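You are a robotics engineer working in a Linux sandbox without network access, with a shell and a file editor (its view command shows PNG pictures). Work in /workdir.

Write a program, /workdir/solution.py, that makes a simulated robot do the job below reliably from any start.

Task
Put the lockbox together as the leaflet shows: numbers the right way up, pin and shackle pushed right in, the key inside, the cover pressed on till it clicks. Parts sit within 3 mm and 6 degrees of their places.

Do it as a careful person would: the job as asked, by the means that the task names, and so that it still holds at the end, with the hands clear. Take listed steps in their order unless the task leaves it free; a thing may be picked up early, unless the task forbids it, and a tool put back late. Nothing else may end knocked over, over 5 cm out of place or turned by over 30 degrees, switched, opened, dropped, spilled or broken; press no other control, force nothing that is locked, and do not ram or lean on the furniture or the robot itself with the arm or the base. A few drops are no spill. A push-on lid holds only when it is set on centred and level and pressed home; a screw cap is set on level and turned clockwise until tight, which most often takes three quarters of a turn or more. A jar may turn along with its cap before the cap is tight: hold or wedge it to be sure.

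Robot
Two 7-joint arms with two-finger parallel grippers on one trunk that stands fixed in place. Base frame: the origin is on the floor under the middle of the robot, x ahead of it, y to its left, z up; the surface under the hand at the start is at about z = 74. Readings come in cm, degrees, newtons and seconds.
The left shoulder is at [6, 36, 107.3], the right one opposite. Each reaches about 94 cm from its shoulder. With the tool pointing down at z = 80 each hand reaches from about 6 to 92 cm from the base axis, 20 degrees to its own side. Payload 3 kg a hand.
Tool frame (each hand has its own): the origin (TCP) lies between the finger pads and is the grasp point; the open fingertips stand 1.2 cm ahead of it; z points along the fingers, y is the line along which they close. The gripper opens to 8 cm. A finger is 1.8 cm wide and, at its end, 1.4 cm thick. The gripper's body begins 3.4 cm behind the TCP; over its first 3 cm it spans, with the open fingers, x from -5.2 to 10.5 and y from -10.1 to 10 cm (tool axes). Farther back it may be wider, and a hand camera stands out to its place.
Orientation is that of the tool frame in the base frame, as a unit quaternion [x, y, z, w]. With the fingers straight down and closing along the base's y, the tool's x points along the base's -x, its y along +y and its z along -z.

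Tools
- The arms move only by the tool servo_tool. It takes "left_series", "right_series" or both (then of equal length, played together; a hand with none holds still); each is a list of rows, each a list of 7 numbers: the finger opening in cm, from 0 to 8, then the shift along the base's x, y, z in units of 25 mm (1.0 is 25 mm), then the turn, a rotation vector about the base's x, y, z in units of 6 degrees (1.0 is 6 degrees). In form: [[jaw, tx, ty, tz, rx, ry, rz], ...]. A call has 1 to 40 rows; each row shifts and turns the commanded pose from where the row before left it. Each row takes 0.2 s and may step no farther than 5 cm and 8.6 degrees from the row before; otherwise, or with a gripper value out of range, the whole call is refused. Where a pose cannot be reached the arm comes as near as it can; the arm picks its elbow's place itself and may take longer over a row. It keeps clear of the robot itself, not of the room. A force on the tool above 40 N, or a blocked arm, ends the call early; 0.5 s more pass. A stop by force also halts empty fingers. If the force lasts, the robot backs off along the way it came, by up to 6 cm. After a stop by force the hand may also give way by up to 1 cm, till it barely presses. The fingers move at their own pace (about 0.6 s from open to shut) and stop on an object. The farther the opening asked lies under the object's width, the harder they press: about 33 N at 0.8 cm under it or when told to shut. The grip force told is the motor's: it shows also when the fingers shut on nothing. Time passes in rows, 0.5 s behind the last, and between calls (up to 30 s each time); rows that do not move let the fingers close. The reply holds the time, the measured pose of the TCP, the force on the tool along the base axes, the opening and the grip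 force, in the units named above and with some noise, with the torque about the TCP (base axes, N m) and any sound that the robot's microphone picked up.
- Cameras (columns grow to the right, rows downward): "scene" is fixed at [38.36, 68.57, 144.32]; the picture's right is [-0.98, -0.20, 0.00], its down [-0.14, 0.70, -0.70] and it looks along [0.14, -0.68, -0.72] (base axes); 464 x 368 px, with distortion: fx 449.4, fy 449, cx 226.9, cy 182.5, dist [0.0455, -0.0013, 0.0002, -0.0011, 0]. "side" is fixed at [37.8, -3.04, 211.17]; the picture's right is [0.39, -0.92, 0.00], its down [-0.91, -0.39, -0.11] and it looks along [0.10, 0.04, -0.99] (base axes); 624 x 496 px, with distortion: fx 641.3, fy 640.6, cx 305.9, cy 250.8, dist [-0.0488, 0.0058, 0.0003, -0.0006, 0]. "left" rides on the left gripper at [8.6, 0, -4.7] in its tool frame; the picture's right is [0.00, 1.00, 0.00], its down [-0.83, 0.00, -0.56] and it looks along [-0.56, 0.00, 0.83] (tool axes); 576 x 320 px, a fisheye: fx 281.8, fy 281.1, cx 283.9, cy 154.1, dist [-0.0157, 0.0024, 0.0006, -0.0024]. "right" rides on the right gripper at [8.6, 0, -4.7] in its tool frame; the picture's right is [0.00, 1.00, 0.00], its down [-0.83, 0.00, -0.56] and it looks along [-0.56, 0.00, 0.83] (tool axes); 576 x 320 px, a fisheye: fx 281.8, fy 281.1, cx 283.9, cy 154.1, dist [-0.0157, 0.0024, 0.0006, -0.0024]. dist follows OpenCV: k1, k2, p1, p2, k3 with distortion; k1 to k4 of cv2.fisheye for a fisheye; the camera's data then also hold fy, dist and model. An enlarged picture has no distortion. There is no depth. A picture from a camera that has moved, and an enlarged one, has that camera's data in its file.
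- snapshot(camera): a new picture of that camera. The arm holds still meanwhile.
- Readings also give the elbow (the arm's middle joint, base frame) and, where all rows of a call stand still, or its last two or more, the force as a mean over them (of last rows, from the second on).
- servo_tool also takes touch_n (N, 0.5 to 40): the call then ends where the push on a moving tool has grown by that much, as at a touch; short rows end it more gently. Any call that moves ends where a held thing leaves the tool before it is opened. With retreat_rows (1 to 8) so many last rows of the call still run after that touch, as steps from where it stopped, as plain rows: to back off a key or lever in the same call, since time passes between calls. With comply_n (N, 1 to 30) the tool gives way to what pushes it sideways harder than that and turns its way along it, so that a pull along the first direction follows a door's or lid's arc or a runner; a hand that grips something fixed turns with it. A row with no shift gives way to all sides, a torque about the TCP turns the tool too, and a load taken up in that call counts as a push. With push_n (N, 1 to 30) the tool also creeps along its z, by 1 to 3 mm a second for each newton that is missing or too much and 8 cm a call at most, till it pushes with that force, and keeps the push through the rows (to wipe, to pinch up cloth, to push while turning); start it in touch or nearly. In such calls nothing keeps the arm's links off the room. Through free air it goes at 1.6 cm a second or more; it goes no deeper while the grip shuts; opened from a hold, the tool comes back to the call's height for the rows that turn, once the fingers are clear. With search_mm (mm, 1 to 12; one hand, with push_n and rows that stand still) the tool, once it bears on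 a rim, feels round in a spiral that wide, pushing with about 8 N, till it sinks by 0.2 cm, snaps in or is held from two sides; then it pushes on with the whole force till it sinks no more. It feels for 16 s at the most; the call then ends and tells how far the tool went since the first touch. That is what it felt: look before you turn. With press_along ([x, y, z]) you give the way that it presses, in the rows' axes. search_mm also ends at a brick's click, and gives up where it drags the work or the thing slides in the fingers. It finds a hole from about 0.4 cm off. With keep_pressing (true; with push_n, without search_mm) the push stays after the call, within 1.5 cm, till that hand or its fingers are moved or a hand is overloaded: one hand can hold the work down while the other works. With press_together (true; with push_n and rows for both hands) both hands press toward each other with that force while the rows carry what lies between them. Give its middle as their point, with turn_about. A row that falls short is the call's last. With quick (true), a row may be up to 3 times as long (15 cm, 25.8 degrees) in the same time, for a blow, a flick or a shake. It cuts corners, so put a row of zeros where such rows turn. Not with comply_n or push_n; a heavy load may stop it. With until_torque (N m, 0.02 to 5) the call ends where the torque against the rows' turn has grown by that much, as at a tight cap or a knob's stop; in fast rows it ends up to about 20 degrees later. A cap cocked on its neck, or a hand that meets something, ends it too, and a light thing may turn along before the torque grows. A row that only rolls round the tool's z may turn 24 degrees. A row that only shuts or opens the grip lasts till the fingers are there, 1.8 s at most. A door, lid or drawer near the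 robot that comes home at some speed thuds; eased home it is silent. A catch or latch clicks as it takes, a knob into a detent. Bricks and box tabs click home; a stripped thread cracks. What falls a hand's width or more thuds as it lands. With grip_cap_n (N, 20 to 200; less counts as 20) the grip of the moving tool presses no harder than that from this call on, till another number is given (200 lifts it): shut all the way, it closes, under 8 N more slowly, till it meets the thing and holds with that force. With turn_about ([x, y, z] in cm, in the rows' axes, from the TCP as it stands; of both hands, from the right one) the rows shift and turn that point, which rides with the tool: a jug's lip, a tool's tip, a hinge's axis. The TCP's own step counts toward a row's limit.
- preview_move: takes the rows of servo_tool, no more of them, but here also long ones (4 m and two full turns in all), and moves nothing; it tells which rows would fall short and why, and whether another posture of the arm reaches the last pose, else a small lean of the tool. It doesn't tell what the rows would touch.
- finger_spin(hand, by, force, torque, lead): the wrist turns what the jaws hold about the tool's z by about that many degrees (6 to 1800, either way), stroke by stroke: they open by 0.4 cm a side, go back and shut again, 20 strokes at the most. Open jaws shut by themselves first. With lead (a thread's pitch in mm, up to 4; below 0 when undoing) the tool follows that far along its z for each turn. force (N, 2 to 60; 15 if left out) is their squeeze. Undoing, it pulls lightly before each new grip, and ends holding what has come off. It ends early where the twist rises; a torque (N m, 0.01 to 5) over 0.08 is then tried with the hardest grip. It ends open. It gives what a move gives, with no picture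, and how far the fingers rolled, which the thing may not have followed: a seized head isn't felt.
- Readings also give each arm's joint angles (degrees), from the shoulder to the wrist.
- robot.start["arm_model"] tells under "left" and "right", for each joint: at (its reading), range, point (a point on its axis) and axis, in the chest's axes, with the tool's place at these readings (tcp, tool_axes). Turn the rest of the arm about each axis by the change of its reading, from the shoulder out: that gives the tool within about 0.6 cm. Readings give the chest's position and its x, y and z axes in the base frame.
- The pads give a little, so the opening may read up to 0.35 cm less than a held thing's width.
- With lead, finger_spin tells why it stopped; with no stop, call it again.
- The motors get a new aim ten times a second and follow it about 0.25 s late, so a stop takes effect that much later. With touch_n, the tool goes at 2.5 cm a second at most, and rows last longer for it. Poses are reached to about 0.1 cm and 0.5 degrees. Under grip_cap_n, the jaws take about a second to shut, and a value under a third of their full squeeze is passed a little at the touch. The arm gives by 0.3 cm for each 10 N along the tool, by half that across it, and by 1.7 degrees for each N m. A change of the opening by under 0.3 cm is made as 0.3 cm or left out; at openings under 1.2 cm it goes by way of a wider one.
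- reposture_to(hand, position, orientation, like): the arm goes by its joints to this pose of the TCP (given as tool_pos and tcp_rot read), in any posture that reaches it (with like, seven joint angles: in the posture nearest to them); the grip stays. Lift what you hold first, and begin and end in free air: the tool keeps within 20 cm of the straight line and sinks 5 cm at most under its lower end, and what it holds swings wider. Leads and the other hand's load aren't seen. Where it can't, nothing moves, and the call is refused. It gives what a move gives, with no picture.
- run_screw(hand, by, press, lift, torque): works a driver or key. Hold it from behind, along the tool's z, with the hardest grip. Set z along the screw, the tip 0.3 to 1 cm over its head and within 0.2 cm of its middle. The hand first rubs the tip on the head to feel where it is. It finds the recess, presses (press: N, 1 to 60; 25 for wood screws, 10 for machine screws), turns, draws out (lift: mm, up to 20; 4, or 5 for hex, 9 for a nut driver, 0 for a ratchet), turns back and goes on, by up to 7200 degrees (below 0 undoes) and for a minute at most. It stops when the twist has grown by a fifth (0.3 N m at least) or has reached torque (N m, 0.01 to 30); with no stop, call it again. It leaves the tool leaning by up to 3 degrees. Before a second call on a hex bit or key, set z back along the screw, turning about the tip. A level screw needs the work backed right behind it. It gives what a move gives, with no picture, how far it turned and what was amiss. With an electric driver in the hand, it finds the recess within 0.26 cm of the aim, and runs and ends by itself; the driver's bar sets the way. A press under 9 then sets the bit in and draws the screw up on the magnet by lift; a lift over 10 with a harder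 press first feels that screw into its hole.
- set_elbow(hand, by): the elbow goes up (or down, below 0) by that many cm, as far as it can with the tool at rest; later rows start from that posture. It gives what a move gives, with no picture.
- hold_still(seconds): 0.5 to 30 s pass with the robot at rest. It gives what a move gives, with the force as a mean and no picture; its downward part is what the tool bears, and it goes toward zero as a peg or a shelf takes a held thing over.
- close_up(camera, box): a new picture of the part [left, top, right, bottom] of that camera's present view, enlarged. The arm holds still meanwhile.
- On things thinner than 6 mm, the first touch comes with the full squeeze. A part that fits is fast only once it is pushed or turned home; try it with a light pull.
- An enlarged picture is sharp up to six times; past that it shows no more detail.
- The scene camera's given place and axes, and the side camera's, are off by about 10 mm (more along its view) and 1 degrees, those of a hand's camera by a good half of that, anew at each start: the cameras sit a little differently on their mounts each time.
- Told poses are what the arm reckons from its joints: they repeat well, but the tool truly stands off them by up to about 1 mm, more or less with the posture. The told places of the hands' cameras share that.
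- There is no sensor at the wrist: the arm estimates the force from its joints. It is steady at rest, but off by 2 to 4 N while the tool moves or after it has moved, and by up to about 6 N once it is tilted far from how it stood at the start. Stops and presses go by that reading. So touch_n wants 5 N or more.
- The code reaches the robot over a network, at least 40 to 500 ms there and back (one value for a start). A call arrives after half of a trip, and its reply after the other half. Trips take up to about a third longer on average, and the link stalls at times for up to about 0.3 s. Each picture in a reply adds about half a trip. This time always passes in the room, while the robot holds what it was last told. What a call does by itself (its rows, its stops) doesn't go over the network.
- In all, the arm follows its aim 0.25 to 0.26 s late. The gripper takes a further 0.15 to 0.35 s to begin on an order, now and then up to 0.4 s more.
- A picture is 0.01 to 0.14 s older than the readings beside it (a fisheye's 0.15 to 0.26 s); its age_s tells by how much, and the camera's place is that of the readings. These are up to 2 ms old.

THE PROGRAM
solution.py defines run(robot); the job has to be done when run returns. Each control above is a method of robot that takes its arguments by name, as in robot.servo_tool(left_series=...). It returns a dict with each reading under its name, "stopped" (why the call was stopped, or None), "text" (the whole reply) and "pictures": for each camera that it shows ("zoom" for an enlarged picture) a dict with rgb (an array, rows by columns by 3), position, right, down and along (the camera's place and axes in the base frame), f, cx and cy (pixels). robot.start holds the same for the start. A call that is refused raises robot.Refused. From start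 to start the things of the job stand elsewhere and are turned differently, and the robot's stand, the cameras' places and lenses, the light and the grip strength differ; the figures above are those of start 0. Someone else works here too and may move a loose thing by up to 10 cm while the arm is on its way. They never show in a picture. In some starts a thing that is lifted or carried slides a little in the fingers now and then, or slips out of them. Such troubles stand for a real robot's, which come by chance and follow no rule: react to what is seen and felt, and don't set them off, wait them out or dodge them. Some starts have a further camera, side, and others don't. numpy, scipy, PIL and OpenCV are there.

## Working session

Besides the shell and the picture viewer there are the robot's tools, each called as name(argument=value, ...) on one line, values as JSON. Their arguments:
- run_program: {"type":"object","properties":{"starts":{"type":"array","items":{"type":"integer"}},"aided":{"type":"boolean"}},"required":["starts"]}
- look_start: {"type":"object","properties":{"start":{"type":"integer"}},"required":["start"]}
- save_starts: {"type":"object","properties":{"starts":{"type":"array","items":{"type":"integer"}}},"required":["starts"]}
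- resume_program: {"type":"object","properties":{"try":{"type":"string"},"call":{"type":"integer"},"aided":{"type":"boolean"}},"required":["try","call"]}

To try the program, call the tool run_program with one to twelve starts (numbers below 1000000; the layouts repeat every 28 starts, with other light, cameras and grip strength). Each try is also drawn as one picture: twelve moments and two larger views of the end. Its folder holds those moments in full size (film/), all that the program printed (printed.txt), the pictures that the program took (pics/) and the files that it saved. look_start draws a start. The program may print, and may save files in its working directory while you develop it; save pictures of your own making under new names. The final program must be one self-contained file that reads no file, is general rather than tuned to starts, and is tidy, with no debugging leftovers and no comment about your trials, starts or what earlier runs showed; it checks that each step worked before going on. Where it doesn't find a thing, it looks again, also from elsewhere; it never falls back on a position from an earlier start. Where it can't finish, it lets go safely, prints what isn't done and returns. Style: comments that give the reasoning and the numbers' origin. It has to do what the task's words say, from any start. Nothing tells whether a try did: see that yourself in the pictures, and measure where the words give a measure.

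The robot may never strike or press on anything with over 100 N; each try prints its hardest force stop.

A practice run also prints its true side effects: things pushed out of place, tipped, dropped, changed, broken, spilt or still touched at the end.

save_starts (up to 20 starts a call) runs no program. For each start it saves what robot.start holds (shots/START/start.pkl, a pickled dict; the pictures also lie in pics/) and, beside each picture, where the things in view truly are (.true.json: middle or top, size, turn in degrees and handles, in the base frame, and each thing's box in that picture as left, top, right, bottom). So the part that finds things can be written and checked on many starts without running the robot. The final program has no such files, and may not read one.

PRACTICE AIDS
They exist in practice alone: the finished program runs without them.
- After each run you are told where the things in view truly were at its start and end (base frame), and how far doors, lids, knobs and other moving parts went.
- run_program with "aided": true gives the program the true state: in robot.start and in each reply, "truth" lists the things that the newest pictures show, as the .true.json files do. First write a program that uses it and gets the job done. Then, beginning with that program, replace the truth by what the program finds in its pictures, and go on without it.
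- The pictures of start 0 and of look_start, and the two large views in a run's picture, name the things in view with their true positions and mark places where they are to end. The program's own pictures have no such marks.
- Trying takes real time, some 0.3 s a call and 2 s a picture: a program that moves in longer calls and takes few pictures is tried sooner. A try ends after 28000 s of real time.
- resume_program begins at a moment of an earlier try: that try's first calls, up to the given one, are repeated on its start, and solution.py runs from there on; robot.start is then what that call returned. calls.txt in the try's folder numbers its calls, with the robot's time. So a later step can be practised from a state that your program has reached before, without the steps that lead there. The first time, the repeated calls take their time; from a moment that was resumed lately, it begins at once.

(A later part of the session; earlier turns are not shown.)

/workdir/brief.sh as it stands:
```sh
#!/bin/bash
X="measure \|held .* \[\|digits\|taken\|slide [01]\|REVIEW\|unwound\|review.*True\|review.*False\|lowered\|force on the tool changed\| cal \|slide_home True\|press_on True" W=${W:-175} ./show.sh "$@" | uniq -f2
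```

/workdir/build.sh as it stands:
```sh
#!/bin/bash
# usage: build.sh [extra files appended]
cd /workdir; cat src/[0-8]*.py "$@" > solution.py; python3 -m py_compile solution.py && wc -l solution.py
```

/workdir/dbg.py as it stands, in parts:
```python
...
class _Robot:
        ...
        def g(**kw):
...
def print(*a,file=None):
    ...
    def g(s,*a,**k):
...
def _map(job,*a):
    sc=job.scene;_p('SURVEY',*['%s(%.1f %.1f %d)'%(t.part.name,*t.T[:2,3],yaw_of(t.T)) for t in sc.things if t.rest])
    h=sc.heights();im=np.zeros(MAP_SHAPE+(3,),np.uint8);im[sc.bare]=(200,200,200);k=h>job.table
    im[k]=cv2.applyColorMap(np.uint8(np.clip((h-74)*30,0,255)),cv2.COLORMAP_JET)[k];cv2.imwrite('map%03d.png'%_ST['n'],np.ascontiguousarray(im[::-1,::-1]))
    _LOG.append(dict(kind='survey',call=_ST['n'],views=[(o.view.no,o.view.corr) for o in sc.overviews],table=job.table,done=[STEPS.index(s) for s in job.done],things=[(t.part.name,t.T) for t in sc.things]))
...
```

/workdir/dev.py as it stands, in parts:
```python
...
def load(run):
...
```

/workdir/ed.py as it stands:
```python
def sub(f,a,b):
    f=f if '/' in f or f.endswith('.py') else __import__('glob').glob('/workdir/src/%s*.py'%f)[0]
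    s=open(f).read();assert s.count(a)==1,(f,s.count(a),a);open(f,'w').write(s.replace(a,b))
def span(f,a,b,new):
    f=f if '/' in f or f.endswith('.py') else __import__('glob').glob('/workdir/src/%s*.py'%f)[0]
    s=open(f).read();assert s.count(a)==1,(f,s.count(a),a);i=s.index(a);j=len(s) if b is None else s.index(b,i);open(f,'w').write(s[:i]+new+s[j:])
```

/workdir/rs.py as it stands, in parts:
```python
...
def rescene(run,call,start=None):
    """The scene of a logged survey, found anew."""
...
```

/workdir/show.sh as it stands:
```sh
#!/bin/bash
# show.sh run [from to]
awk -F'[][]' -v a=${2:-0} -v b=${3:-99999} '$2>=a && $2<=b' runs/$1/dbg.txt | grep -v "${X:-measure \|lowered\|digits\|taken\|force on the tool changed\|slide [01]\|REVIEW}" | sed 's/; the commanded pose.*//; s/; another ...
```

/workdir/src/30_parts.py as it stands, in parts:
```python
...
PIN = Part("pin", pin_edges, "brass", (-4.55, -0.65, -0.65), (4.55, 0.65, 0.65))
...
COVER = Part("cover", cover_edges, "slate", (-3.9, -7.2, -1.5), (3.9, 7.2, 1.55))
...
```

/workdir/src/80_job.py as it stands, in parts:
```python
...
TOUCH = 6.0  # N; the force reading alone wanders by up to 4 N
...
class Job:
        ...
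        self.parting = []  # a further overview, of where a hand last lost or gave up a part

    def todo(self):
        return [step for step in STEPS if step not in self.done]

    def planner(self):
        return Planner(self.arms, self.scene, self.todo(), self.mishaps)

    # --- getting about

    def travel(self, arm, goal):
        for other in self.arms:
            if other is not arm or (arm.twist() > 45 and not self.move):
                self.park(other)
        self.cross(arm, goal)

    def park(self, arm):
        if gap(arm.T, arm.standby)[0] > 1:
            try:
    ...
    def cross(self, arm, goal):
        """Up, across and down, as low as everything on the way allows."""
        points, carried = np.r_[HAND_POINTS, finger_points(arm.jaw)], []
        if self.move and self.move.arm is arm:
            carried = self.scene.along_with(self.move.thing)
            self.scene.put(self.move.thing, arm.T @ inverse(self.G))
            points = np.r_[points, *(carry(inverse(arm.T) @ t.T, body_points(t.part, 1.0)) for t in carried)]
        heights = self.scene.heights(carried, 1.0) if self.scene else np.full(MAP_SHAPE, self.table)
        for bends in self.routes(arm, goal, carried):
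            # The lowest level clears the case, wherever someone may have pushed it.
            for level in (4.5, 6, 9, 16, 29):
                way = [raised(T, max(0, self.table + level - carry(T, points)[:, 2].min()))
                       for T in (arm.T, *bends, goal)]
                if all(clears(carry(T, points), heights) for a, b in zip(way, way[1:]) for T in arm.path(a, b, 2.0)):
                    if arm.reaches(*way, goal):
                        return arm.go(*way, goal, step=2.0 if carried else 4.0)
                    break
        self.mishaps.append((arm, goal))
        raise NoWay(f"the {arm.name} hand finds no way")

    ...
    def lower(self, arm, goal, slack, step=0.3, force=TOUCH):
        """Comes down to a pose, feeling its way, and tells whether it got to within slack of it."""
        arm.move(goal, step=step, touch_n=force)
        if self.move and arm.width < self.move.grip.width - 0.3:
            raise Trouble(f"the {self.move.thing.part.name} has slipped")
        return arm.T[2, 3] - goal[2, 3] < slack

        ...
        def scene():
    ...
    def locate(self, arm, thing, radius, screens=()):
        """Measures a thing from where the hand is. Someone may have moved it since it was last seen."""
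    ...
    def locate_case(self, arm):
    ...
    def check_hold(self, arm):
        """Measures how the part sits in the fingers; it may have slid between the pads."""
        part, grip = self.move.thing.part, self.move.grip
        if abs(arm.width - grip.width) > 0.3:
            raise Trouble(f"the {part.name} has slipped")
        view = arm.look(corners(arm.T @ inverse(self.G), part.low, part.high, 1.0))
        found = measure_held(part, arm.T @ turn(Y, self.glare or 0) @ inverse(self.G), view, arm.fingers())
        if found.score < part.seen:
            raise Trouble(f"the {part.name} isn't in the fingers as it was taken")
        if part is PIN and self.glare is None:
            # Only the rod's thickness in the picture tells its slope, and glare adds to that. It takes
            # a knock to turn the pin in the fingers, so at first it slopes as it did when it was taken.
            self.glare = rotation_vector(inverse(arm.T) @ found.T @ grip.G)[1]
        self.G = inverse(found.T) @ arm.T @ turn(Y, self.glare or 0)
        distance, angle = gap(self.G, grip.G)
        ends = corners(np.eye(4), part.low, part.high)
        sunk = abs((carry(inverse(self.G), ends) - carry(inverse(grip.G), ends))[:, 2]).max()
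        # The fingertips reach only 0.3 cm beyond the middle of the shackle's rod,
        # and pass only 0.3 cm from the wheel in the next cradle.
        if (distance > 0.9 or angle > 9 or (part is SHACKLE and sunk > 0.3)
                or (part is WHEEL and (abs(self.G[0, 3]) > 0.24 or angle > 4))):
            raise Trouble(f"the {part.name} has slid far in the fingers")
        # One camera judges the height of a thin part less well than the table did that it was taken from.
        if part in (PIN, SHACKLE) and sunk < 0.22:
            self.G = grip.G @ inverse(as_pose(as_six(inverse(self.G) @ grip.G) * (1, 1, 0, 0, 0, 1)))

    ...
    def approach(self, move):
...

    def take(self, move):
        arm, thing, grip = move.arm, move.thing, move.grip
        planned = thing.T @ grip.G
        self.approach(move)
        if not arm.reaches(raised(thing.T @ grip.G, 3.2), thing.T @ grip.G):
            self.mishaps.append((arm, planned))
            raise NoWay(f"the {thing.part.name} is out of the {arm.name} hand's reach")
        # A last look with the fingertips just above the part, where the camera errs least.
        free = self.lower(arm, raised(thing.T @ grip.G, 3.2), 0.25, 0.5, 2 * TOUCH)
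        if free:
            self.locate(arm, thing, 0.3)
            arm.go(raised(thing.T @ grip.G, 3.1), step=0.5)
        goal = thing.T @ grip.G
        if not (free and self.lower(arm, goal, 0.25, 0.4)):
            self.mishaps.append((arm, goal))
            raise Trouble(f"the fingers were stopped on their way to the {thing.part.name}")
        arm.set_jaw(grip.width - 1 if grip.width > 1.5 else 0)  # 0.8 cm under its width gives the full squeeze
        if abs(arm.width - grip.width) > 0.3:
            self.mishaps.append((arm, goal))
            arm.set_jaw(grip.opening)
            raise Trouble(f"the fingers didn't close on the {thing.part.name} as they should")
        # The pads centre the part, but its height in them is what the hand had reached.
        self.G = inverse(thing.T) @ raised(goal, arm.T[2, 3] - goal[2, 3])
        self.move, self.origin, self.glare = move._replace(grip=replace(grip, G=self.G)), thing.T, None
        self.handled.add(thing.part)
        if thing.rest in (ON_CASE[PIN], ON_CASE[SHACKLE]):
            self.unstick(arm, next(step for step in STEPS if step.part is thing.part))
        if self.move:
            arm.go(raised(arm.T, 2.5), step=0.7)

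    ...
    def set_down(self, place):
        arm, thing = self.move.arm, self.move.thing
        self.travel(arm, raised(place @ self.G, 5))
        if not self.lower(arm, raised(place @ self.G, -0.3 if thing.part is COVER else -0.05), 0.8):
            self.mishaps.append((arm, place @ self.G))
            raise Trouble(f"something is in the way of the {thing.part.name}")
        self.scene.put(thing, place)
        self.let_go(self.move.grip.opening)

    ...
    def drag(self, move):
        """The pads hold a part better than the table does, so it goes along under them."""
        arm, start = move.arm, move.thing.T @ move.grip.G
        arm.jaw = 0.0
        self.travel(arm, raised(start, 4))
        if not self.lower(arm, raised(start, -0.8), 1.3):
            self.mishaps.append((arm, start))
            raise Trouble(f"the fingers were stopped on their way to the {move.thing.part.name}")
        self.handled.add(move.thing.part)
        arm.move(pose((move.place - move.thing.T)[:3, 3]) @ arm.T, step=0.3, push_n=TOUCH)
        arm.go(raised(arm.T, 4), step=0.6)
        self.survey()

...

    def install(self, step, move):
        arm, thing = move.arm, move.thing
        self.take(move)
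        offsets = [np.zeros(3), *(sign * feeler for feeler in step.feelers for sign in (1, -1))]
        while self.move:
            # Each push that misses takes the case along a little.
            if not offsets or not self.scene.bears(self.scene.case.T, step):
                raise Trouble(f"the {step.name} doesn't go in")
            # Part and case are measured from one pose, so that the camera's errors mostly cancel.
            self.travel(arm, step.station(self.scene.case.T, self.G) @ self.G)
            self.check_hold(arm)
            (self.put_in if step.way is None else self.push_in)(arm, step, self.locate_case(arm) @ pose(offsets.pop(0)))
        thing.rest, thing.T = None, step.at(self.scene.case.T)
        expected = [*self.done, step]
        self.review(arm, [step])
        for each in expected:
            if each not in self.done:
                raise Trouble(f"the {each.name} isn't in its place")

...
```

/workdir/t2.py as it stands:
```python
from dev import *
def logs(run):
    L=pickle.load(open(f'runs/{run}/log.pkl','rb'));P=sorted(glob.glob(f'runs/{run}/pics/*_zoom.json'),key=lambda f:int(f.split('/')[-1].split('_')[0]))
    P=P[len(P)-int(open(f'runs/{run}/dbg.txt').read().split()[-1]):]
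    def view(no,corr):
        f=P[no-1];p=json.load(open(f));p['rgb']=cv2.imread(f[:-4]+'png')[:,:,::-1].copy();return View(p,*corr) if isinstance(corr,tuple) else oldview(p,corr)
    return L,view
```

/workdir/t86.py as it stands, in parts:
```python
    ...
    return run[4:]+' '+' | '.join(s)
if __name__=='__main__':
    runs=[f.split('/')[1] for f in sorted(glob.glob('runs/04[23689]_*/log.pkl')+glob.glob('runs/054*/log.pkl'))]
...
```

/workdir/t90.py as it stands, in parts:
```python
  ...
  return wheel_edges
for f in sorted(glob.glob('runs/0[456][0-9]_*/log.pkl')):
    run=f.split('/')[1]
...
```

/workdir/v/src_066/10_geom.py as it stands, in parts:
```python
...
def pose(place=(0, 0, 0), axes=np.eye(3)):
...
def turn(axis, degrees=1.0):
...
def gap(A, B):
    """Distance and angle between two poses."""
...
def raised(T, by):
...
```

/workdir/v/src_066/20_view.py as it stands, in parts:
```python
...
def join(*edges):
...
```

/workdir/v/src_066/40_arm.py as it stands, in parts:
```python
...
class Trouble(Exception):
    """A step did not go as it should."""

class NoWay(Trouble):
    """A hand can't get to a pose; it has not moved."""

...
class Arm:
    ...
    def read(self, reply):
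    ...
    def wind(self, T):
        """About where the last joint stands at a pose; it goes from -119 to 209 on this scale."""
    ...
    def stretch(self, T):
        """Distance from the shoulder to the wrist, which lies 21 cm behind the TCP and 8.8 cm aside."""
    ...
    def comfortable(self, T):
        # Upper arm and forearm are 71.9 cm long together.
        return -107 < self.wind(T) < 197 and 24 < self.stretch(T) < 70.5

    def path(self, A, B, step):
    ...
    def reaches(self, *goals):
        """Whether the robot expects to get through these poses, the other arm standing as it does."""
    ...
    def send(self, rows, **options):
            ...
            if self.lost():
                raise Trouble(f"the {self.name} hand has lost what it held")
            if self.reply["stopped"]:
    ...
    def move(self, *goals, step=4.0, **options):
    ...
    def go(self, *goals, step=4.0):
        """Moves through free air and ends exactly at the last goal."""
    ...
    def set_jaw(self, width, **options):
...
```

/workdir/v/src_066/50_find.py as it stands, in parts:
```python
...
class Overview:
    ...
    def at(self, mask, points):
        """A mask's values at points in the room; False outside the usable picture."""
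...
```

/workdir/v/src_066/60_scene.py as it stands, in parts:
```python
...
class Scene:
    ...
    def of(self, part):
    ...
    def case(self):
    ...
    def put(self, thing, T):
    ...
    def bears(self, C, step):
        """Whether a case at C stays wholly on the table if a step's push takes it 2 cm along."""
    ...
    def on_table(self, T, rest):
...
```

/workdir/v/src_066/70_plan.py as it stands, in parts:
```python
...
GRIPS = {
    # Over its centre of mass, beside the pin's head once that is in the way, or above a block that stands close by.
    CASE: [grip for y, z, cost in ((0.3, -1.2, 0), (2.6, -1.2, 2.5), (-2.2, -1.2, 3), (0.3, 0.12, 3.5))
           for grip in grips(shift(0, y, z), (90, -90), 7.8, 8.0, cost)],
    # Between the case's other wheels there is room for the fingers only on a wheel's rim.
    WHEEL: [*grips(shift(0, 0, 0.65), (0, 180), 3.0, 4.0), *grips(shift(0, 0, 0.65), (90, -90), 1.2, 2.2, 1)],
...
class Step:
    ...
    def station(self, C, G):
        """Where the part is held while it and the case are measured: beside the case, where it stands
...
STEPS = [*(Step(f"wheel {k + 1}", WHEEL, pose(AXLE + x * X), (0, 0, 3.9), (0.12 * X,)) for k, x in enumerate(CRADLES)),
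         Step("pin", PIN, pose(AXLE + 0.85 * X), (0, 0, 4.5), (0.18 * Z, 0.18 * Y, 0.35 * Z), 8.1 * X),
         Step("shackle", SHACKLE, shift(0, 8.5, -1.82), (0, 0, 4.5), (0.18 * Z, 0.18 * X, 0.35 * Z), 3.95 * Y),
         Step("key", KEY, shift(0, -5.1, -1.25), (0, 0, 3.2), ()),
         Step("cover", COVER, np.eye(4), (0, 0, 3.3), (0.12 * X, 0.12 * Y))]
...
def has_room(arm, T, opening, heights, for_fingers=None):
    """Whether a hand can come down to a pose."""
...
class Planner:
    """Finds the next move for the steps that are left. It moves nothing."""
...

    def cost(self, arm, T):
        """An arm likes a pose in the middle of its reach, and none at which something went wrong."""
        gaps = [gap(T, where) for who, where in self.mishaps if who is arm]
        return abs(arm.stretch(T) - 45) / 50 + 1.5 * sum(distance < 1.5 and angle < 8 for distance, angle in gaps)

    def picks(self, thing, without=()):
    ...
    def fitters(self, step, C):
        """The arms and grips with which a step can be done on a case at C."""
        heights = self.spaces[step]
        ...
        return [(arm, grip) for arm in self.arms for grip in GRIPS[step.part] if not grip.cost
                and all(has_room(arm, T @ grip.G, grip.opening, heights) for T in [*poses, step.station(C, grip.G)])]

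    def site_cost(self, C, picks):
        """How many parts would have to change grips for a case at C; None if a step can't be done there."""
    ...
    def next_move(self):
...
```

run_program(starts=[229,230,231,232,233,234])

```text
start 229: the program ran to its end; ended at 614 s after 419 calls; force stops 0; side effects: none; picture: runs/068_start229/film.png
truly, at the start (base frame, cm): lockbox case middle [63.2, 16.8, 75.9], turned 180.0 degrees; number wheel middle [61.5, -28.3, 75.5], turned -144.0 degrees; number wheel middle [78.0, -9.3, 75.5], turned 82.0 degrees; number wheel middle [62.1, 5.2, 75.5], turned 179.0 degrees; axle pin middle [52.2, -30.5, 74.5], turned -78.0 degrees; steel shackle middle [88.1, -23.4, 76.2], turned -75.0 degrees; door key middle [76.3, 11.7, 74.5], turned 48.0 degrees; lockbox cover middle [76.6, 26.3, 76.5], turned -86.0 degrees; wheel holder middle [71.0, -20.0, 74.8], turned -90.0 degrees; cover rest block middle [76.6, 26.3, 75.2], turned -86.0 degrees; shackle block middle [86.8, -23.8, 74.9], turned -75.0 degrees; leaflet middle [99.5, 10.5, 87.3], turned -79.0 degrees
truly, at the end (base frame, cm): lockbox case middle [44.3, 0.2, 75.9], turned -166.0 degrees; number wheel middle [46.1, 0.4, 76.8], turned -166.0 degrees; number wheel middle [42.6, -0.5, 76.9], turned -166.0 degrees; number wheel middle [44.4, 0.0, 76.9], turned -166.0 degrees; axle pin middle [43.5, -0.3, 76.9], turned -166.0 degrees; steel shackle middle [46.3, -8.0, 76.0], turned -166.0 degrees; door key middle [43.1, 5.1, 76.5], turned -166.0 degrees; lockbox cover middle [44.3, 0.2, 77.9], turned -166.0 degrees
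the lockbox is together

start 230: the program ran to its end; ended at 615 s after 388 calls; force stops 0; side effects: none; picture: runs/068_start230/film.png
truly, at the start (base frame, cm): lockbox case middle [75.2, 12.6, 75.9], turned 67.0 degrees; number wheel middle [46.0, -13.4, 75.5], turned 0.0 degrees; number wheel middle [59.9, 21.6, 75.5], turned -146.0 degrees; number wheel middle [76.2, -19.2, 75.5], turned -80.0 degrees; axle pin middle [64.5, -23.9, 74.5], turned 126.0 degrees; steel shackle middle [77.1, -7.7, 76.2], turned -98.0 degrees; door key middle [54.7, 27.9, 74.5], turned -12.0 degrees; lockbox cover middle [66.8, 37.2, 76.3], turned 157.0 degrees; wheel holder middle [61.0, -5.0, 74.8], turned -90.0 degrees; cover rest block middle [64.7, 43.7, 75.2], turned -100.0 degrees; shackle block middle [75.8, -7.5, 74.9], turned -98.0 degrees
truly, at the end (base frame, cm): lockbox case middle [43.5, -0.1, 75.9], turned -52.0 degrees; number wheel middle [43.7, 0.1, 76.8], turned -52.0 degrees; number wheel middle [42.6, 1.5, 76.8], turned -52.0 degrees; number wheel middle [44.8, -1.4, 76.8], turned -52.0 degrees; axle pin middle [44.2, -0.6, 76.9], turned -52.0 degrees; steel shackle middle [50.2, 5.1, 76.0], turned -52.0 degrees; door key middle [39.6, -3.2, 76.5], turned -52.0 degrees; lockbox cover middle [43.5, -0.1, 77.9], turned -52.0 degrees; cover rest block middle [64.7, 43.7, 75.2], turned -100.0 degrees
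the lockbox is together

start 231: the program ran to its end; ended at 1056 s after 603 calls; force stops 0; side effects: none; picture: runs/068_start231/film.png
truly, at the start (base frame, cm): lockbox case middle [42.6, -1.7, 75.9], turned 163.0 degrees; number wheel middle [42.0, -13.6, 75.5], turned 43.0 degrees; number wheel middle [72.0, 3.2, 75.5], turned 101.0 degrees; number wheel middle [72.2, 6.6, 75.5], turned 86.0 degrees; axle pin middle [60.9, -26.7, 74.5], turned -128.0 degrees; steel shackle middle [75.6, -7.8, 76.2], turned -71.0 degrees; door key middle [58.8, 14.7, 74.5], turned -86.0 degrees; lockbox cover middle [71.0, 29.1, 76.5], turned 78.0 degrees; wheel holder middle [61.0, -10.0, 74.8], turned -90.0 degrees; cover rest block middle [65.6, 30.6, 75.2], turned -82.0 degrees; shackle block middle [74.4, -8.2, 74.9], turned -71.0 degrees
truly, at the end (base frame, cm): lockbox case middle [43.9, 0.4, 75.9], turned -152.0 degrees; number wheel middle [45.6, 1.1, 76.8], turned -152.0 degrees; number wheel middle [42.4, -0.6, 76.8], turned -152.0 degrees; number wheel middle [44.0, 0.2, 76.9], turned -152.0 degrees; axle pin middle [43.2, -0.2, 76.9], turned -152.0 degrees; steel shackle middle [47.9, -7.0, 76.0], turned -152.0 degrees; door key middle [41.6, 4.9, 76.5], turned -152.0 degrees; lockbox cover middle [43.9, 0.4, 77.9], turned -152.0 degrees
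the right hand has lost what it held; looking again
the shackle isn't where it was seen; looking again
the lockbox is together

start 232: the program ran to its end; ended at 676 s after 421 calls; force stops 0; side effects: none; picture: runs/068_start232/film.png
truly, at the start (base frame, cm): lockbox case middle [75.0, -3.7, 75.9], turned 161.0 degrees; number wheel middle [65.0, 7.7, 75.5], turned 150.0 degrees; number wheel middle [82.3, -31.7, 75.5], turned -41.0 degrees; number wheel middle [62.8, -9.9, 75.5], turned -122.0 degrees; axle pin middle [68.0, -37.6, 74.5], turned 156.0 degrees; steel shackle middle [87.4, -21.3, 76.2], turned -86.0 degrees; door key middle [72.6, 9.4, 74.5], turned -21.0 degrees; lockbox cover middle [69.4, 26.1, 76.5], turned 123.0 degrees; wheel holder middle [66.0, -25.0, 74.8], turned -90.0 degrees
truly, at the end (base frame, cm): lockbox case middle [43.5, -0.2, 75.9], turned -49.0 degrees; number wheel middle [43.7, 0.0, 76.8], turned -49.0 degrees; number wheel middle [44.8, -1.4, 76.8], turned -49.0 degrees; number wheel middle [42.5, 1.3, 76.9], turned -49.0 degrees; axle pin middle [44.3, -0.7, 76.9], turned -49.0 degrees; steel shackle middle [49.9, 5.4, 76.0], turned -49.0 degrees; door key middle [39.7, -3.5, 76.5], turned -49.0 degrees; lockbox cover middle [43.5, -0.2, 77.9], turned -49.0 degrees
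the lockbox is together

start 233: the program ran to its end; ended at 945 s after 732 calls; force stops 0; side effects: none; picture: runs/068_start233/film.png
truly, at the start (base frame, cm): lockbox case middle [49.8, 3.1, 75.9], turned -104.0 degrees; number wheel middle [65.1, 9.8, 75.5], turned -151.0 degrees; number wheel middle [68.9, 4.3, 75.5], turned 138.0 degrees; number wheel middle [67.7, -0.5, 75.5], turned 130.0 degrees; axle pin middle [56.4, -29.6, 74.5], turned -13.0 degrees; steel shackle middle [74.2, -13.0, 76.2], turned -87.0 degrees; door key middle [54.7, 17.2, 74.5], turned -65.0 degrees; lockbox cover middle [54.6, 23.6, 76.3], turned -34.0 degrees; wheel holder middle [61.0, -15.0, 74.8], turned -90.0 degrees; shackle block middle [72.9, -13.0, 74.9], turned -87.0 degrees; cover rest block middle [56.1, 29.8, 75.2], turned -101.0 degrees
truly, at the end (base frame, cm): lockbox case middle [43.7, 0.1, 75.9], turned -59.0 degrees; number wheel middle [42.9, 1.7, 76.8], turned -59.0 degrees; number wheel middle [43.8, 0.2, 76.9], turned -59.0 degrees; number wheel middle [44.7, -1.3, 76.9], turned -59.0 degrees; axle pin middle [44.3, -0.6, 76.9], turned -59.0 degrees; steel shackle middle [50.9, 4.4, 76.0], turned -59.0 degrees; door key middle [39.3, -2.6, 76.5], turned -59.0 degrees; lockbox cover middle [43.7, 0.1, 77.9], turned -59.0 degrees; cover rest block middle [56.1, 29.8, 75.2], turned -101.0 degrees
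the right hand has lost what it held; looking again
the right hand has lost what it held; looking again
the left hand has lost what it held; looking again
the lockbox is together

start 234: the program ran to its end; ended at 4558 s after 2868 calls; force stops 0; side effects: none; picture: runs/068_start234/film.png
truly, at the start (base frame, cm): lockbox case middle [42.7, -19.1, 75.9], turned 169.0 degrees; number wheel middle [57.5, -5.9, 75.5], turned -169.0 degrees; number wheel middle [49.9, -5.9, 75.5], turned -13.0 degrees; number wheel middle [50.9, -11.3, 75.5], turned -133.0 degrees; axle pin middle [32.3, -28.4, 74.5], turned 95.0 degrees; steel shackle middle [73.5, -14.8, 76.2], turned -92.0 degrees; door key middle [63.7, 10.0, 74.5], turned -35.0 degrees; lockbox cover middle [52.1, 20.9, 76.5], turned -100.0 degrees; cover rest block middle [52.1, 20.9, 75.2], turned -100.0 degrees; wheel holder middle [56.0, -25.0, 74.8], turned -90.0 degrees; shackle block middle [72.1, -14.7, 74.9], turned -92.0 degrees
truly, at the end (base frame, cm): lockbox case middle [38.0, -14.7, 75.9], turned -157.0 degrees; number wheel middle [36.4, -15.6, 76.9], turned -157.0 degrees; number wheel middle [38.1, -14.9, 76.9], turned -157.0 degrees; number wheel middle [39.7, -14.2, 76.9], turned -157.0 degrees; axle pin middle [34.7, -30.3, 74.5], turned 109.0 degrees; steel shackle middle [73.5, -14.8, 76.2], turned -92.0 degrees; door key middle [63.7, 10.0, 74.5], turned -35.0 degrees; lockbox cover middle [52.1, 20.9, 76.5], turned -100.0 degrees; wheel holder middle [56.0, -25.0, 74.8], turned -90.0 degrees; cover rest block middle [52.1, 20.9, 75.2], turned -100.0 degrees
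the right hand has lost what it held; looking again
the left hand has lost what it held; looking again
the left hand finds no way; looking again
the left hand finds no way; looking again
the left hand finds no way; looking again
the left hand finds no way; looking again
the left hand finds no way; looking again
the left hand finds no way; looking again
the left hand finds no way; looking again
the left hand finds no way; looking again
the left hand finds no way; looking again
the left hand finds no way; looking again
the left hand finds no way; looking again
the left hand finds no way; looking again
the left hand finds no way; looking again
the left hand finds no way; looking again
the left hand finds no way; looking again
the left hand finds no way; looking again
the left hand finds no way; looking again
the left hand finds no way; looking again
the left hand finds no way; looking again
the left hand finds no way; looking again
the left hand finds no way; looking again
the left hand finds no way; looking again
not done: pin, shackle, key, cover
```

```bash
cd /workdir; ./brief.sh 068_start234 | cut -c1-200 | head -42; grep -c . runs/068_start234/dbg.txt; grep "preview" runs/068_start234/dbg.txt | head -8 | cut -c1-260
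```

```text
[77] 116s table 73.980 [ 0.3 -0.2 -1.1]
[77] 116s SURVEY case(42.5 -19.2 168) cover(52.0 21.0 -99) key(63.6 10.0 -34) pin(32.1 -28.4 95) shackle(73.6 -14.8 -91) wheel(49.6 -6.2 166) wheel(57.4 -5.8 11) wheel(50.8 -1
[77] 116s PLAN wheel 1 : case at [ 42.5 -19.2] 168, right arm, cost 1.2 (grip 0 lean 0) -> [44.  0.] -41
[93] 165s !! the right hand has lost what it held; looking again
[163] 256s SURVEY case(37.8 -14.8 -157) cover(51.9 20.9 -99) key(63.6 10.0 -36) pin(32.1 -28.5 95) shackle(73.5 -14.8 -91) wheel(57.3 -5.8 10) wheel(50.8 -11.3 46) wheel(49.7 
[163] 256s PLAN wheel 1 : wheel at [ 50.8 -11.3] 46, right arm, cost 0.3 (grip 0 lean 0) 
[167] 291s PLAN wheel 1 : wheel at [ 50.9 -11.3] -133, right arm, cost 0.3 (grip 0 lean 0) 
[195] 333s PLAN wheel 2 : wheel at [49.7 -6.2] 168, right arm, cost 0.3 (grip 0 lean 0) 
[199] 344s PLAN wheel 2 : wheel at [49.9 -5.9] -12, right arm, cost 0.3 (grip 0 lean 0) 
[233] 402s PLAN wheel 3 : wheel at [57.3 -5.8] 10, left arm, cost 0.4 (grip 0 lean 0) 
[240] 415s PLAN wheel 3 : wheel at [57.4 -5.9] -168, left arm, cost 0.4 (grip 0 lean 0) 
[267] 455s PLAN pin : pin at [ 32.1 -28.5] 95, left arm, cost 2.1 (grip 1 lean 0) -> [ 50. -12.] 170
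[285] 482s !! the left hand has lost what it held; looking again
[368] 601s SURVEY case(37.9 -14.7 -157) cover(52.0 20.9 -99) key(63.6 10.1 -34) pin(34.2 -29.6 100) shackle(73.6 -14.8 -91)
[368] 601s PLAN pin : pin at [ 34.2 -29.6] 100, left arm, cost 0.4 (grip 0 lean 0) 
[388] 650s    preview left (row 10: the arm would meet the other arm; short by 0.5 cm and 4.0 degrees; no clear posture reaches the last pose from here; it does with the to
[389] 650s    preview left (row 9: the arm would meet the other arm; short by 0.5 cm and 3.0 degrees; no clear posture reaches the last pose from here; it do
[390] 650s    preview left (row 8: the arm would meet the other arm; short by 1.3 cm and 6.0 degrees; no clear posture reaches the last pose from here; it does wi
[391] 650s    preview left (row 11: the arm would meet the other arm; short by 0.4 cm and 2.0 degrees; no clear posture reaches the last pose from here; it does with the to
[392] 650s    preview left (row 13: the arm would meet the other arm; short by 0.3 cm and 3.0 degrees; no clear posture reaches the last pose from here; it does with the to
[393] 650s    preview left (row 29: the arm would meet the other arm; short by 1.7 cm and 0.0 degrees; no clear posture reaches the last pose from here; it does with the tool 
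[394] 650s    preview left (row 32: the arm would meet the other arm; short by 4.5 cm and 0.0 degrees; no clear posture reaches the last pose from here; it does with the tool 
[395] 650s    preview left (row 25: the arm would meet the other arm; short by 1.9 cm and 0.0 degrees; no clear posture reaches the last pose from here; it does with the tool 
[396] 650s    preview left (row 32: the arm would meet the other arm; short by 4.7 cm and 0.0 degrees; no clear posture reaches the last pose from here; it does with the tool 
[396] 650s !! the left hand finds no way; looking again
[479] 779s SURVEY case(37.9 -14.7 -157) cover(52.0 20.9 -99) key(63.6 10.1 -34) pin(34.1 -29.7 101) shackle(73.6 -14.8 -91)
[479] 779s PLAN pin : pin at [ 34.1 -29.7] 101, left arm, cost 0.4 (grip 0 lean 0) 
[498] 824s    preview left (row 10: the arm would meet the other arm; short by 0.7 cm and 6.0 degrees; no clear posture reaches the last pose from here; it does with the to
[499] 824s    preview left (row 10: the arm would meet the other arm; short by 1.0 cm and 5.0 degrees; no clear posture reaches the last pose from here; it 
[500] 824s    preview left (row 8: the arm would meet the other arm; short by 1.4 cm and 6.0 degrees; no clear posture reaches the last pose from here; it does wi
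[501] 824s    preview left (row 9: the arm would meet the other arm; short by 0.8 cm and 4.0 degrees; no clear posture reaches the last pose from her
[502] 824s    preview left (row 13: the arm would meet the other arm; short by 0.6 cm and 6.0 degrees; no clear posture reaches the last pose from here; it does with the to
[503] 824s    preview left (row 29: the arm would meet the other arm; short by 2.5 cm and 0.0 degrees; no clear posture reaches the last pose from here; it does with the tool 
[504] 824s    preview left (row 32: the arm would meet the other arm; short by 4.7 cm and 0.0 degrees; no clear posture reaches the last pose from here; it does with the tool 
[505] 824s    preview left (row 25: the arm would meet the other arm; short by 2.7 cm and 0.0 degrees; no clear posture reaches the last pose from here; it does with the tool 
[506] 824s    preview left (row 32: the arm would meet the other arm; short by 4.9 cm and 0.0 degrees; no clear posture reaches the last pose from here; it does with the tool 
[506] 824s !! the left hand finds no way; looking again
[600] 969s SURVEY case(37.9 -14.8 -157) cover(51.9 21.0 -99) key(63.6 10.0 -33) pin(34.0 -29.8 101) shackle(73.6 -14.8 -91)
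[600] 969s PLAN pin : pin at [ 34.  -29.8] 101, left arm, cost 0.4 (grip 0 lean 0) 
[619] 1014s    preview left (row 11: the arm would meet the other arm; short by 0.4 cm and 3.0 degrees; no clear posture reaches the last pose from here; it does with the tool
[620] 1014s    preview left (row 12: the arm would meet the other arm; short by 1.0 cm and 6.0 degrees; no clear posture reaches the last pose from here; it does
[621] 1014s    preview left (row 8: the arm would meet the other arm; short by 0.4 cm and 2.0 degrees; no clear posture reaches the last pose from here; it does wi
879
[388] 650s    preview left hand would fall short: row 10, 11, 12, 13, 14, 15 (row 10: the arm would meet the other arm; short by 0.5 cm and 4.0 degrees; no clear posture reaches the last pose from here; it does with the to
[389] 650s    preview left hand would fall short: row 9, 10, 11, 13, 14, 15, 16, 17, 18, 19 (row 9: the arm would meet the other arm; short by 0.5 cm and 3.0 degrees; no clear posture reaches the last pose from here; it do
[390] 650s    preview left hand would fall short: row 8, 9, 10, 11, 12, 13, 14, 15, 16 (row 8: the arm would meet the other arm; short by 1.3 cm and 6.0 degrees; no clear posture reaches the last pose from here; it does wi
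[391] 650s    preview left hand would fall short: row 11, 12, 13, 14, 15, 16 (row 11: the arm would meet the other arm; short by 0.4 cm and 2.0 degrees; no clear posture reaches the last pose from here; it does with the to
[392] 650s    preview left hand would fall short: row 13, 14, 15, 16, 17, 18 (row 13: the arm would meet the other arm; short by 0.3 cm and 3.0 degrees; no clear posture reaches the last pose from here; it does with the to
[393] 650s    preview left hand would fall short: row 29, 30 (row 29: the arm would meet the other arm; short by 1.7 cm and 0.0 degrees; no clear posture reaches the last pose from here; it does with the tool turned by [-1
[394] 650s    preview left hand would fall short: row 32, 33 (row 32: the arm would meet the other arm; short by 4.5 cm and 0.0 degrees; no clear posture reaches the last pose from here; it does with the tool turned by [-1
[395] 650s    preview left hand would fall short: row 25, 26 (row 25: the arm would meet the other arm; short by 1.9 cm and 0.0 degrees; no clear posture reaches the last pose from here; it does with the tool turned by [-1
```

```bash
cd /workdir; cat > t91.py <<'E'
from t2 import *
R=[]
for f in sorted(glob.glob('runs/0[456][0-9]_*/log.pkl')):
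    run=f.split('/')[1]
    if int(run[:3])<46: continue
    try: J={j[0]:j[1] for j in pickle.load(open(f.replace('log','joints'),'rb'))}
    except Exception: continue
    for e in pickle.load(open(f,'rb')):
        if 'corr' in e and isinstance(e['corr'],tuple):
            T=e['corr'][0];h=[J[k] for k in range(e['call'],e['call']-12,-1) if k in J]
            if not h: continue
            s=np.array([6,36 if h[0]=='right' else -36,107.3]);fl=T[:3,3]-21*T[:3,2]
            R.append((np.linalg.norm(fl-s),np.linalg.norm((fl-s)[:2]),run,e['call'],h[0],fl.round(0)))
R.sort(key=lambda r:r[0])
for r in R[:14]: print('%.1f %.1f'%r[:2],*r[2:])
C=pose((37.9,-14.7,77.8))@turn(Z,-157);g=GRIPS[PIN][0];s=STEPS[3]
for T in (s.station(C,g.G)@g.G,s.at(C,s.way)@g.G): fl=T[:3,3]-21*T[:3,2];print(T[:3,3],fl,np.linalg.norm(fl-[6,-36,107.3]))
E
python3 t91.py; grep -h "preview" runs/0[56]*/dbg.txt | sed 's/.*(row [0-9]*: //; s/;.*//' | sort | uniq -c; grep -c "other arm" runs/0[456]*/dbg.txt | grep -v ":0"
```

```text
25.3 24.1 061_start211 516 left [ 23. -19. 100.]
25.3 24.1 061_start211 517 left [ 23. -19. 100.]
25.5 25.4 068_start234 264 left [ 26. -21. 110.]
25.5 25.4 068_start234 265 left [ 26. -21. 110.]
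25.5 25.4 068_start234 266 left [ 26. -21. 110.]
25.5 25.4 068_start234 267 left [ 26. -21. 110.]
26.1 25.0 061_start211 533 left [ 23. -18. 100.]
26.1 25.0 061_start211 534 left [ 23. -18. 100.]
28.4 28.3 068_start234 1424 left [ 32. -26. 104.]
28.5 28.3 068_start234 1194 left [ 33. -26. 104.]
28.5 28.4 068_start234 272 left [ 32. -24. 104.]
28.6 28.4 049_start66 221 left [ 32. -24. 104.]
28.6 28.4 068_start234 1308 left [ 33. -26. 104.]
28.6 28.4 061_start206 216 left [ 32. -24. 104.]
[ 25.885 -20.018  82.07 ] [ 15.272 -24.522  99.622] 16.632726590686616
[ 25.885 -20.018  77.57 ] [ 24.772 -20.49   98.535] 25.879807029541368
      1 joint 6, 7 at its end (1 is at the shoulder)
      9 the arm is stretched
    199 the arm would meet the other arm
      1 the arm would meet the robot's body
runs/054_start133/dbg.txt:1
runs/062_start216/dbg.txt:1
runs/068_start234/dbg.txt:197
```

```bash
cd /workdir; python3 - <<'E'
from ed import *
sub('40','''class NoWay(Trouble):''','''class Slip(Trouble):
    """A part has moved in the fingers or left them, which may happen anywhere."""


class NoWay(Trouble):''')
sub('40','''raise Trouble(f"the {self.name} hand has lost''','''raise Slip(f"the {self.name} hand has lost''')
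sub('40','''        # Upper arm and forearm are 71.9 cm long together.
        return -107 < self.wind(T) < 197 and 24 < self.stretch(T) < 70.5
''','''        # Upper arm and forearm are 71.9 cm long together, and the other arm takes up 24 cm round its shoulder.
        return (-107 < self.wind(T) < 197 and 24 < self.stretch(T) < 70.5
                and math.dist((T[:3, 3] - 21 * T[:3, 2])[:2], self.shoulder[:2] * (1, -1)) > 24)
''')
sub('70','''    def cost(self, arm, T):
        """An arm likes a pose in the middle of its reach, and none at which something went wrong."""
        gaps = [gap(T, where) for who, where in self.mishaps if who is arm]
        return abs(arm.stretch(T) - 45) / 50 + 1.5 * sum(distance < 1.5 and angle < 8 for distance, angle in gaps)
''','''    def faults(self, arm, T):
        """How often something went wrong for an arm at a pose or above it."""
        return sum(who is arm and math.dist(T[:2, 3], where[:2, 3]) < 1.5 and gap(T, where)[1] < 8
                   for who, where in self.mishaps)

    def cost(self, arm, T):
        """An arm likes a pose in the middle of its reach."""
        return abs(arm.stretch(T) - 45) / 50 + 1.5 * self.faults(arm, T)
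''')
sub('70','''        """The arms and grips with which a step can be done on a case at C."""''','''        """The arms and grips with which a step can be done on a case at C, but for those that failed there twice."""''')
sub('70','''                and all(has_room(arm, T @ grip.G, grip.opening, heights) for T in [*poses, step.station(C, grip.G)])]
''','''                and all(has_room(arm, T @ grip.G, grip.opening, heights) for T in [*poses, step.station(C, grip.G)])
                and self.faults(arm, step.station(C, grip.G) @ grip.G) < 2]
''')
sub('80','''    # --- getting about

''','''    @contextlib.contextmanager
    def blaming(self, arm, T):
        """If anything but a slip goes wrong meanwhile, the planner learns to shun this pose."""
        try:
            yield
        except Trouble as trouble:
            if not isinstance(trouble, Slip):
                self.mishaps.append((arm, T))
            raise

    # --- getting about

''')
sub('80','''                self.park(other)
        self.cross(arm, goal)
''','''                self.park(other)
        with self.blaming(arm, goal):
            self.cross(arm, goal)
''')
sub('80','''        self.mishaps.append((arm, goal))
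        raise NoWay(f"the {arm.name} hand finds no way")''','''        raise NoWay(f"the {arm.name} hand finds no way")''')
sub('80','''            raise Trouble(f"the {self.move.thing.part.name} has slipped")''','''            raise Slip(f"the {self.move.thing.part.name} has slipped")''')
sub('80','''            raise Trouble(f"the {part.name} has slipped")''','''            raise Slip(f"the {part.name} has slipped")''')
sub('80','''            raise Trouble(f"the {part.name} has slid far''','''            raise Slip(f"the {part.name} has slid far''')
span('80','''    def take(self, move):''','''        # The pads centre the part''','''    def close_on(self, arm, thing, grip):
        """From where the hand hovers."""
        if not arm.reaches(raised(thing.T @ grip.G, 3.2), thing.T @ grip.G):
            raise NoWay(f"the {thing.part.name} is out of the {arm.name} hand's reach")
        # A last look with the fingertips just above the part, where the camera errs least.
        free = self.lower(arm, raised(thing.T @ grip.G, 3.2), 0.25, 0.5, 2 * TOUCH)
        if free:
            self.locate(arm, thing, 0.3)
            arm.go(raised(thing.T @ grip.G, 3.1), step=0.5)
        if not (free and self.lower(arm, thing.T @ grip.G, 0.25, 0.4)):
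            raise Trouble(f"the fingers were stopped on their way to the {thing.part.name}")
        arm.set_jaw(grip.width - 1 if grip.width > 1.5 else 0)  # 0.8 cm under its width gives the full squeeze
        if abs(arm.width - grip.width) > 0.3:
            arm.set_jaw(grip.opening)
            raise Trouble(f"the fingers didn't close on the {thing.part.name} as they should")

    def take(self, move):
        arm, thing, grip = move.arm, move.thing, move.grip
        planned = thing.T @ grip.G
        self.approach(move)
        with self.blaming(arm, planned):
            self.close_on(arm, thing, grip)
        goal = thing.T @ grip.G
''')
sub('80','''        if not self.lower(arm, raised(place @ self.G, -0.3 if thing.part is COVER else -0.05), 0.8):
            self.mishaps.append((arm, place @ self.G))
            raise Trouble(f"something is in the way of the {thing.part.name}")
''','''        with self.blaming(arm, place @ self.G):
            if not self.lower(arm, raised(place @ self.G, -0.3 if thing.part is COVER else -0.05), 0.8):
                raise Trouble(f"something is in the way of the {thing.part.name}")
''')
sub('80','''        if not self.lower(arm, raised(start, -0.8), 1.3):
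            self.mishaps.append((arm, start))
            raise Trouble(f"the fingers were stopped on their way to the {move.thing.part.name}")
''','''        with self.blaming(arm, start):
            if not self.lower(arm, raised(start, -0.8), 1.3):
                raise Trouble(f"the fingers were stopped on their way to the {move.thing.part.name}")
''')
span('80','''    def install(self, step, move):''','''        thing.rest, thing.T = None, step.at''','''    def insert(self, arm, step):
        offsets = [np.zeros(3), *(sign * feeler for feeler in step.feelers for sign in (1, -1))]
        while self.move:
            # Each push that misses takes the case along a little.
            if not offsets or not self.scene.bears(self.scene.case.T, step):
                raise Trouble(f"the {step.name} doesn't go in")
            # Part and case are measured from one pose, so that the camera's errors mostly cancel.
            self.travel(arm, step.station(self.scene.case.T, self.G) @ self.G)
            self.check_hold(arm)
            (self.put_in if step.way is None else self.push_in)(arm, step, self.locate_case(arm) @ pose(offsets.pop(0)))

    def install(self, step, move):
        arm, thing = move.arm, move.thing
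        self.take(move)
        with self.blaming(arm, step.station(self.scene.case.T, move.grip.G) @ move.grip.G):
            self.insert(arm, step)
''')
E
grep -n "mishaps" src/*.py; cat t92.py 2>/dev/null | head -3; ls t*.py | tail -30 | tr '\n' ' '; grep -l "next_move" t*.py
```

```text
src/70_plan.py:166:    def __init__(self, arms, scene, steps, mishaps):
src/70_plan.py:167:        self.arms, self.scene, self.steps, self.mishaps = arms, scene, steps, mishaps
src/70_plan.py:177:                   for who, where in self.mishaps)
src/70_plan.py:327:            failures = sum(gap(where, thing.T)[0] < 5 for _, where in self.mishaps)
src/80_job.py:19:        self.mishaps = []  # arms and their poses at which something went wrong
src/80_job.py:31:        return Planner(self.arms, self.scene, self.todo(), self.mishaps)
src/80_job.py:40:                self.mishaps.append((arm, T))
t1.py t2.py t3.py t4.py t5.py t70.py t71.py t72.py t73.py t74.py t75.py t76.py t77.py t78.py t79.py t80.py t81.py t82.py t83.py t84.py t85.py t86.py t87.py t88.py t89.py t90.py t91.py 
```

```bash
cd /workdir; grep -l "next_move" *.py; cat > t92.py <<'E'
from rs import *
import multiprocessing as mp,time
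def one(run):
    L=pickle.load(open(f'runs/{run}/log.pkl','rb'));call=[e for e in L if e['kind']=='survey'][0]['call']
    import io,contextlib
    with contextlib.redirect_stdout(io.StringIO()): sc,arms,todo,views=rescene(run,call)
    out=[]
    while todo and len(out)<16:
        if not sc.of(todo[0].part): out.append('MISSING');break
        m=Planner(arms,sc,todo,[]).next_move()
        if not m: out.append('NONE');break
        t=m.thing
        if m.place is None:
            t.rest,t.T=None,todo[0].at(sc.case.T);todo=todo[1:];out.append(m.arm.name[0])
        else:
            sc.put(t,m.place);t.rest=t.table_rest;sc.put(t,sc.on_table(t.T,t.rest));out.append('['+t.part.name[:2]+']')
    return run+' '+' '.join(out)
if __name__=='__main__':
    by={}
    for f in sorted(glob.glob('runs/0[4-9][0-9]_*/log.pkl')):
        run=f.split('/')[1]
        if int(run[:3])>=48 and ' cal ' in open(f.replace('log.pkl','dbg.txt')).read(): by[int(run.split('start')[1])%28]=run
    print(len(by))
    with mp.Pool(2) as p:
        for s in p.imap(one,[by[k] for k in sorted(by)]): print(s,flush=True)
E
time OMP_NUM_THREADS=1 python3 t92.py
```

```text
dbg.py
p1.py
solution.py
28
067_start224 [ca] l l r r [sh] r l l
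067_start225 [ca] l r l r r MISSING
067_start226 [ca] l l [wh] l r r l l
067_start227 [ca] r r l l [sh] l r l
067_start228 r l l r r l l
068_start229 [ca] r l r r [sh] l l l
068_start230 [ca] l r r r r l l
068_start231 [ca] l l l [pi] l r l l
068_start232 [ca] r l r r [sh] r l l
068_start233 [ca] l l r r r MISSING
068_start234 [ca] r [wh] r r [pi] r r l l
061_start207 [ca] r [wh] l l r r l l
062_start208 [ca] l l [wh] l l [sh] r l l
061_start209 [ca] r r r r r l l
061_start210 [ca] l r [wh] l l [sh] r l l
061_start211 [ca] l r [wh] l l r l l
062_start212 [ca] r l l r r l l
062_start213 [ca] r r [wh] l r r l l
062_start214 [ca] l r [wh] r r r l l
062_start215 r r [wh] r r r l l
062_start216 [ca] r r l r r l l
063_start217 r r l r [sh] r r l
063_start218 [ca] r r r r r l l
063_start219 [ca] l r r r r l l
063_start220 r r [wh] l r r r [co] l
063_start221 [ca] r r r r r l l
063_start222 [ca] l l l l r l l
067_start223 [ca] r r r [pi] l r l l
real	5m29.192s
user	10m29.147s
sys	0m1.275s
```

save_starts(starts=[234])

```text
shots/234: start.pkl, pics/000_scene.true.json, pics/000_right.true.json, pics/000_left.true.json, pics/000_side.true.json
```

```bash
cd /workdir; sed -i "s/^RES=.*/RES=('068_start234',3,['case','wheel','pin'])/" resume.py; cat > stress4.py <<'E'

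Arm.comfortable=lambda self,T: -107 < self.wind(T) < 197 and 24 < self.stretch(T) < 70.5
E
./build.sh dbg.py resume.py stress4.py; sed -n 283,290p runs/068_start234/calls.txt
```

```text
2346 solution.py
283 480.1 s servo_tool
284 480.4 s preview_move
285 482.4 s servo_tool
286 483.8 s servo_tool
287 485.8 s servo_tool
288 486.0 s preview_move
289 490.8 s servo_tool
290 492.0 s servo_tool
```

resume_program(try="runs/068_start234", call=287)

```text
start 234: the program ran to its end; ended at 1467 s after 609 calls; force stops 0; side effects: none; picture: runs/070_start234/film.png
truly, at the start (base frame, cm): lockbox case middle [42.7, -19.1, 75.9], turned 169.0 degrees; number wheel middle [57.5, -5.9, 75.5], turned -169.0 degrees; number wheel middle [49.9, -5.9, 75.5], turned -13.0 degrees; number wheel middle [50.9, -11.3, 75.5], turned -133.0 degrees; axle pin middle [32.3, -28.4, 74.5], turned 95.0 degrees; steel shackle middle [73.5, -14.8, 76.2], turned -92.0 degrees; door key middle [63.7, 10.0, 74.5], turned -35.0 degrees; lockbox cover middle [52.1, 20.9, 76.5], turned -100.0 degrees; cover rest block middle [52.1, 20.9, 75.2], turned -100.0 degrees; wheel holder middle [56.0, -25.0, 74.8], turned -90.0 degrees; shackle block middle [72.1, -14.7, 74.9], turned -92.0 degrees
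truly, at the end (base frame, cm): lockbox case middle [43.9, 0.4, 75.9], turned -128.0 degrees; number wheel middle [43.0, -1.1, 76.9], turned -128.0 degrees; number wheel middle [44.1, 0.3, 76.9], turned -128.0 degrees; number wheel middle [45.2, 1.7, 76.8], turned -128.0 degrees; axle pin middle [43.5, -0.4, 76.9], turned -128.0 degrees; steel shackle middle [50.5, -4.8, 76.0], turned -128.0 degrees; door key middle [39.9, 3.5, 76.5], turned -128.0 degrees; lockbox cover middle [43.9, 0.4, 77.9], turned -128.0 degrees; wheel holder middle [56.0, -25.0, 74.8], turned -90.0 degrees; cover rest block middle [52.1, 20.9, 75.2], turned -100.0 degrees
the left hand finds no way; looking again
the right hand has lost what it held; looking again
the left hand has lost what it held; looking again
the lockbox is together
```

```bash
cd /workdir; ./build.sh dbg.py; rm -rf v/src_070; cp -r src v/src_070
```

```text
2329 solution.py
```

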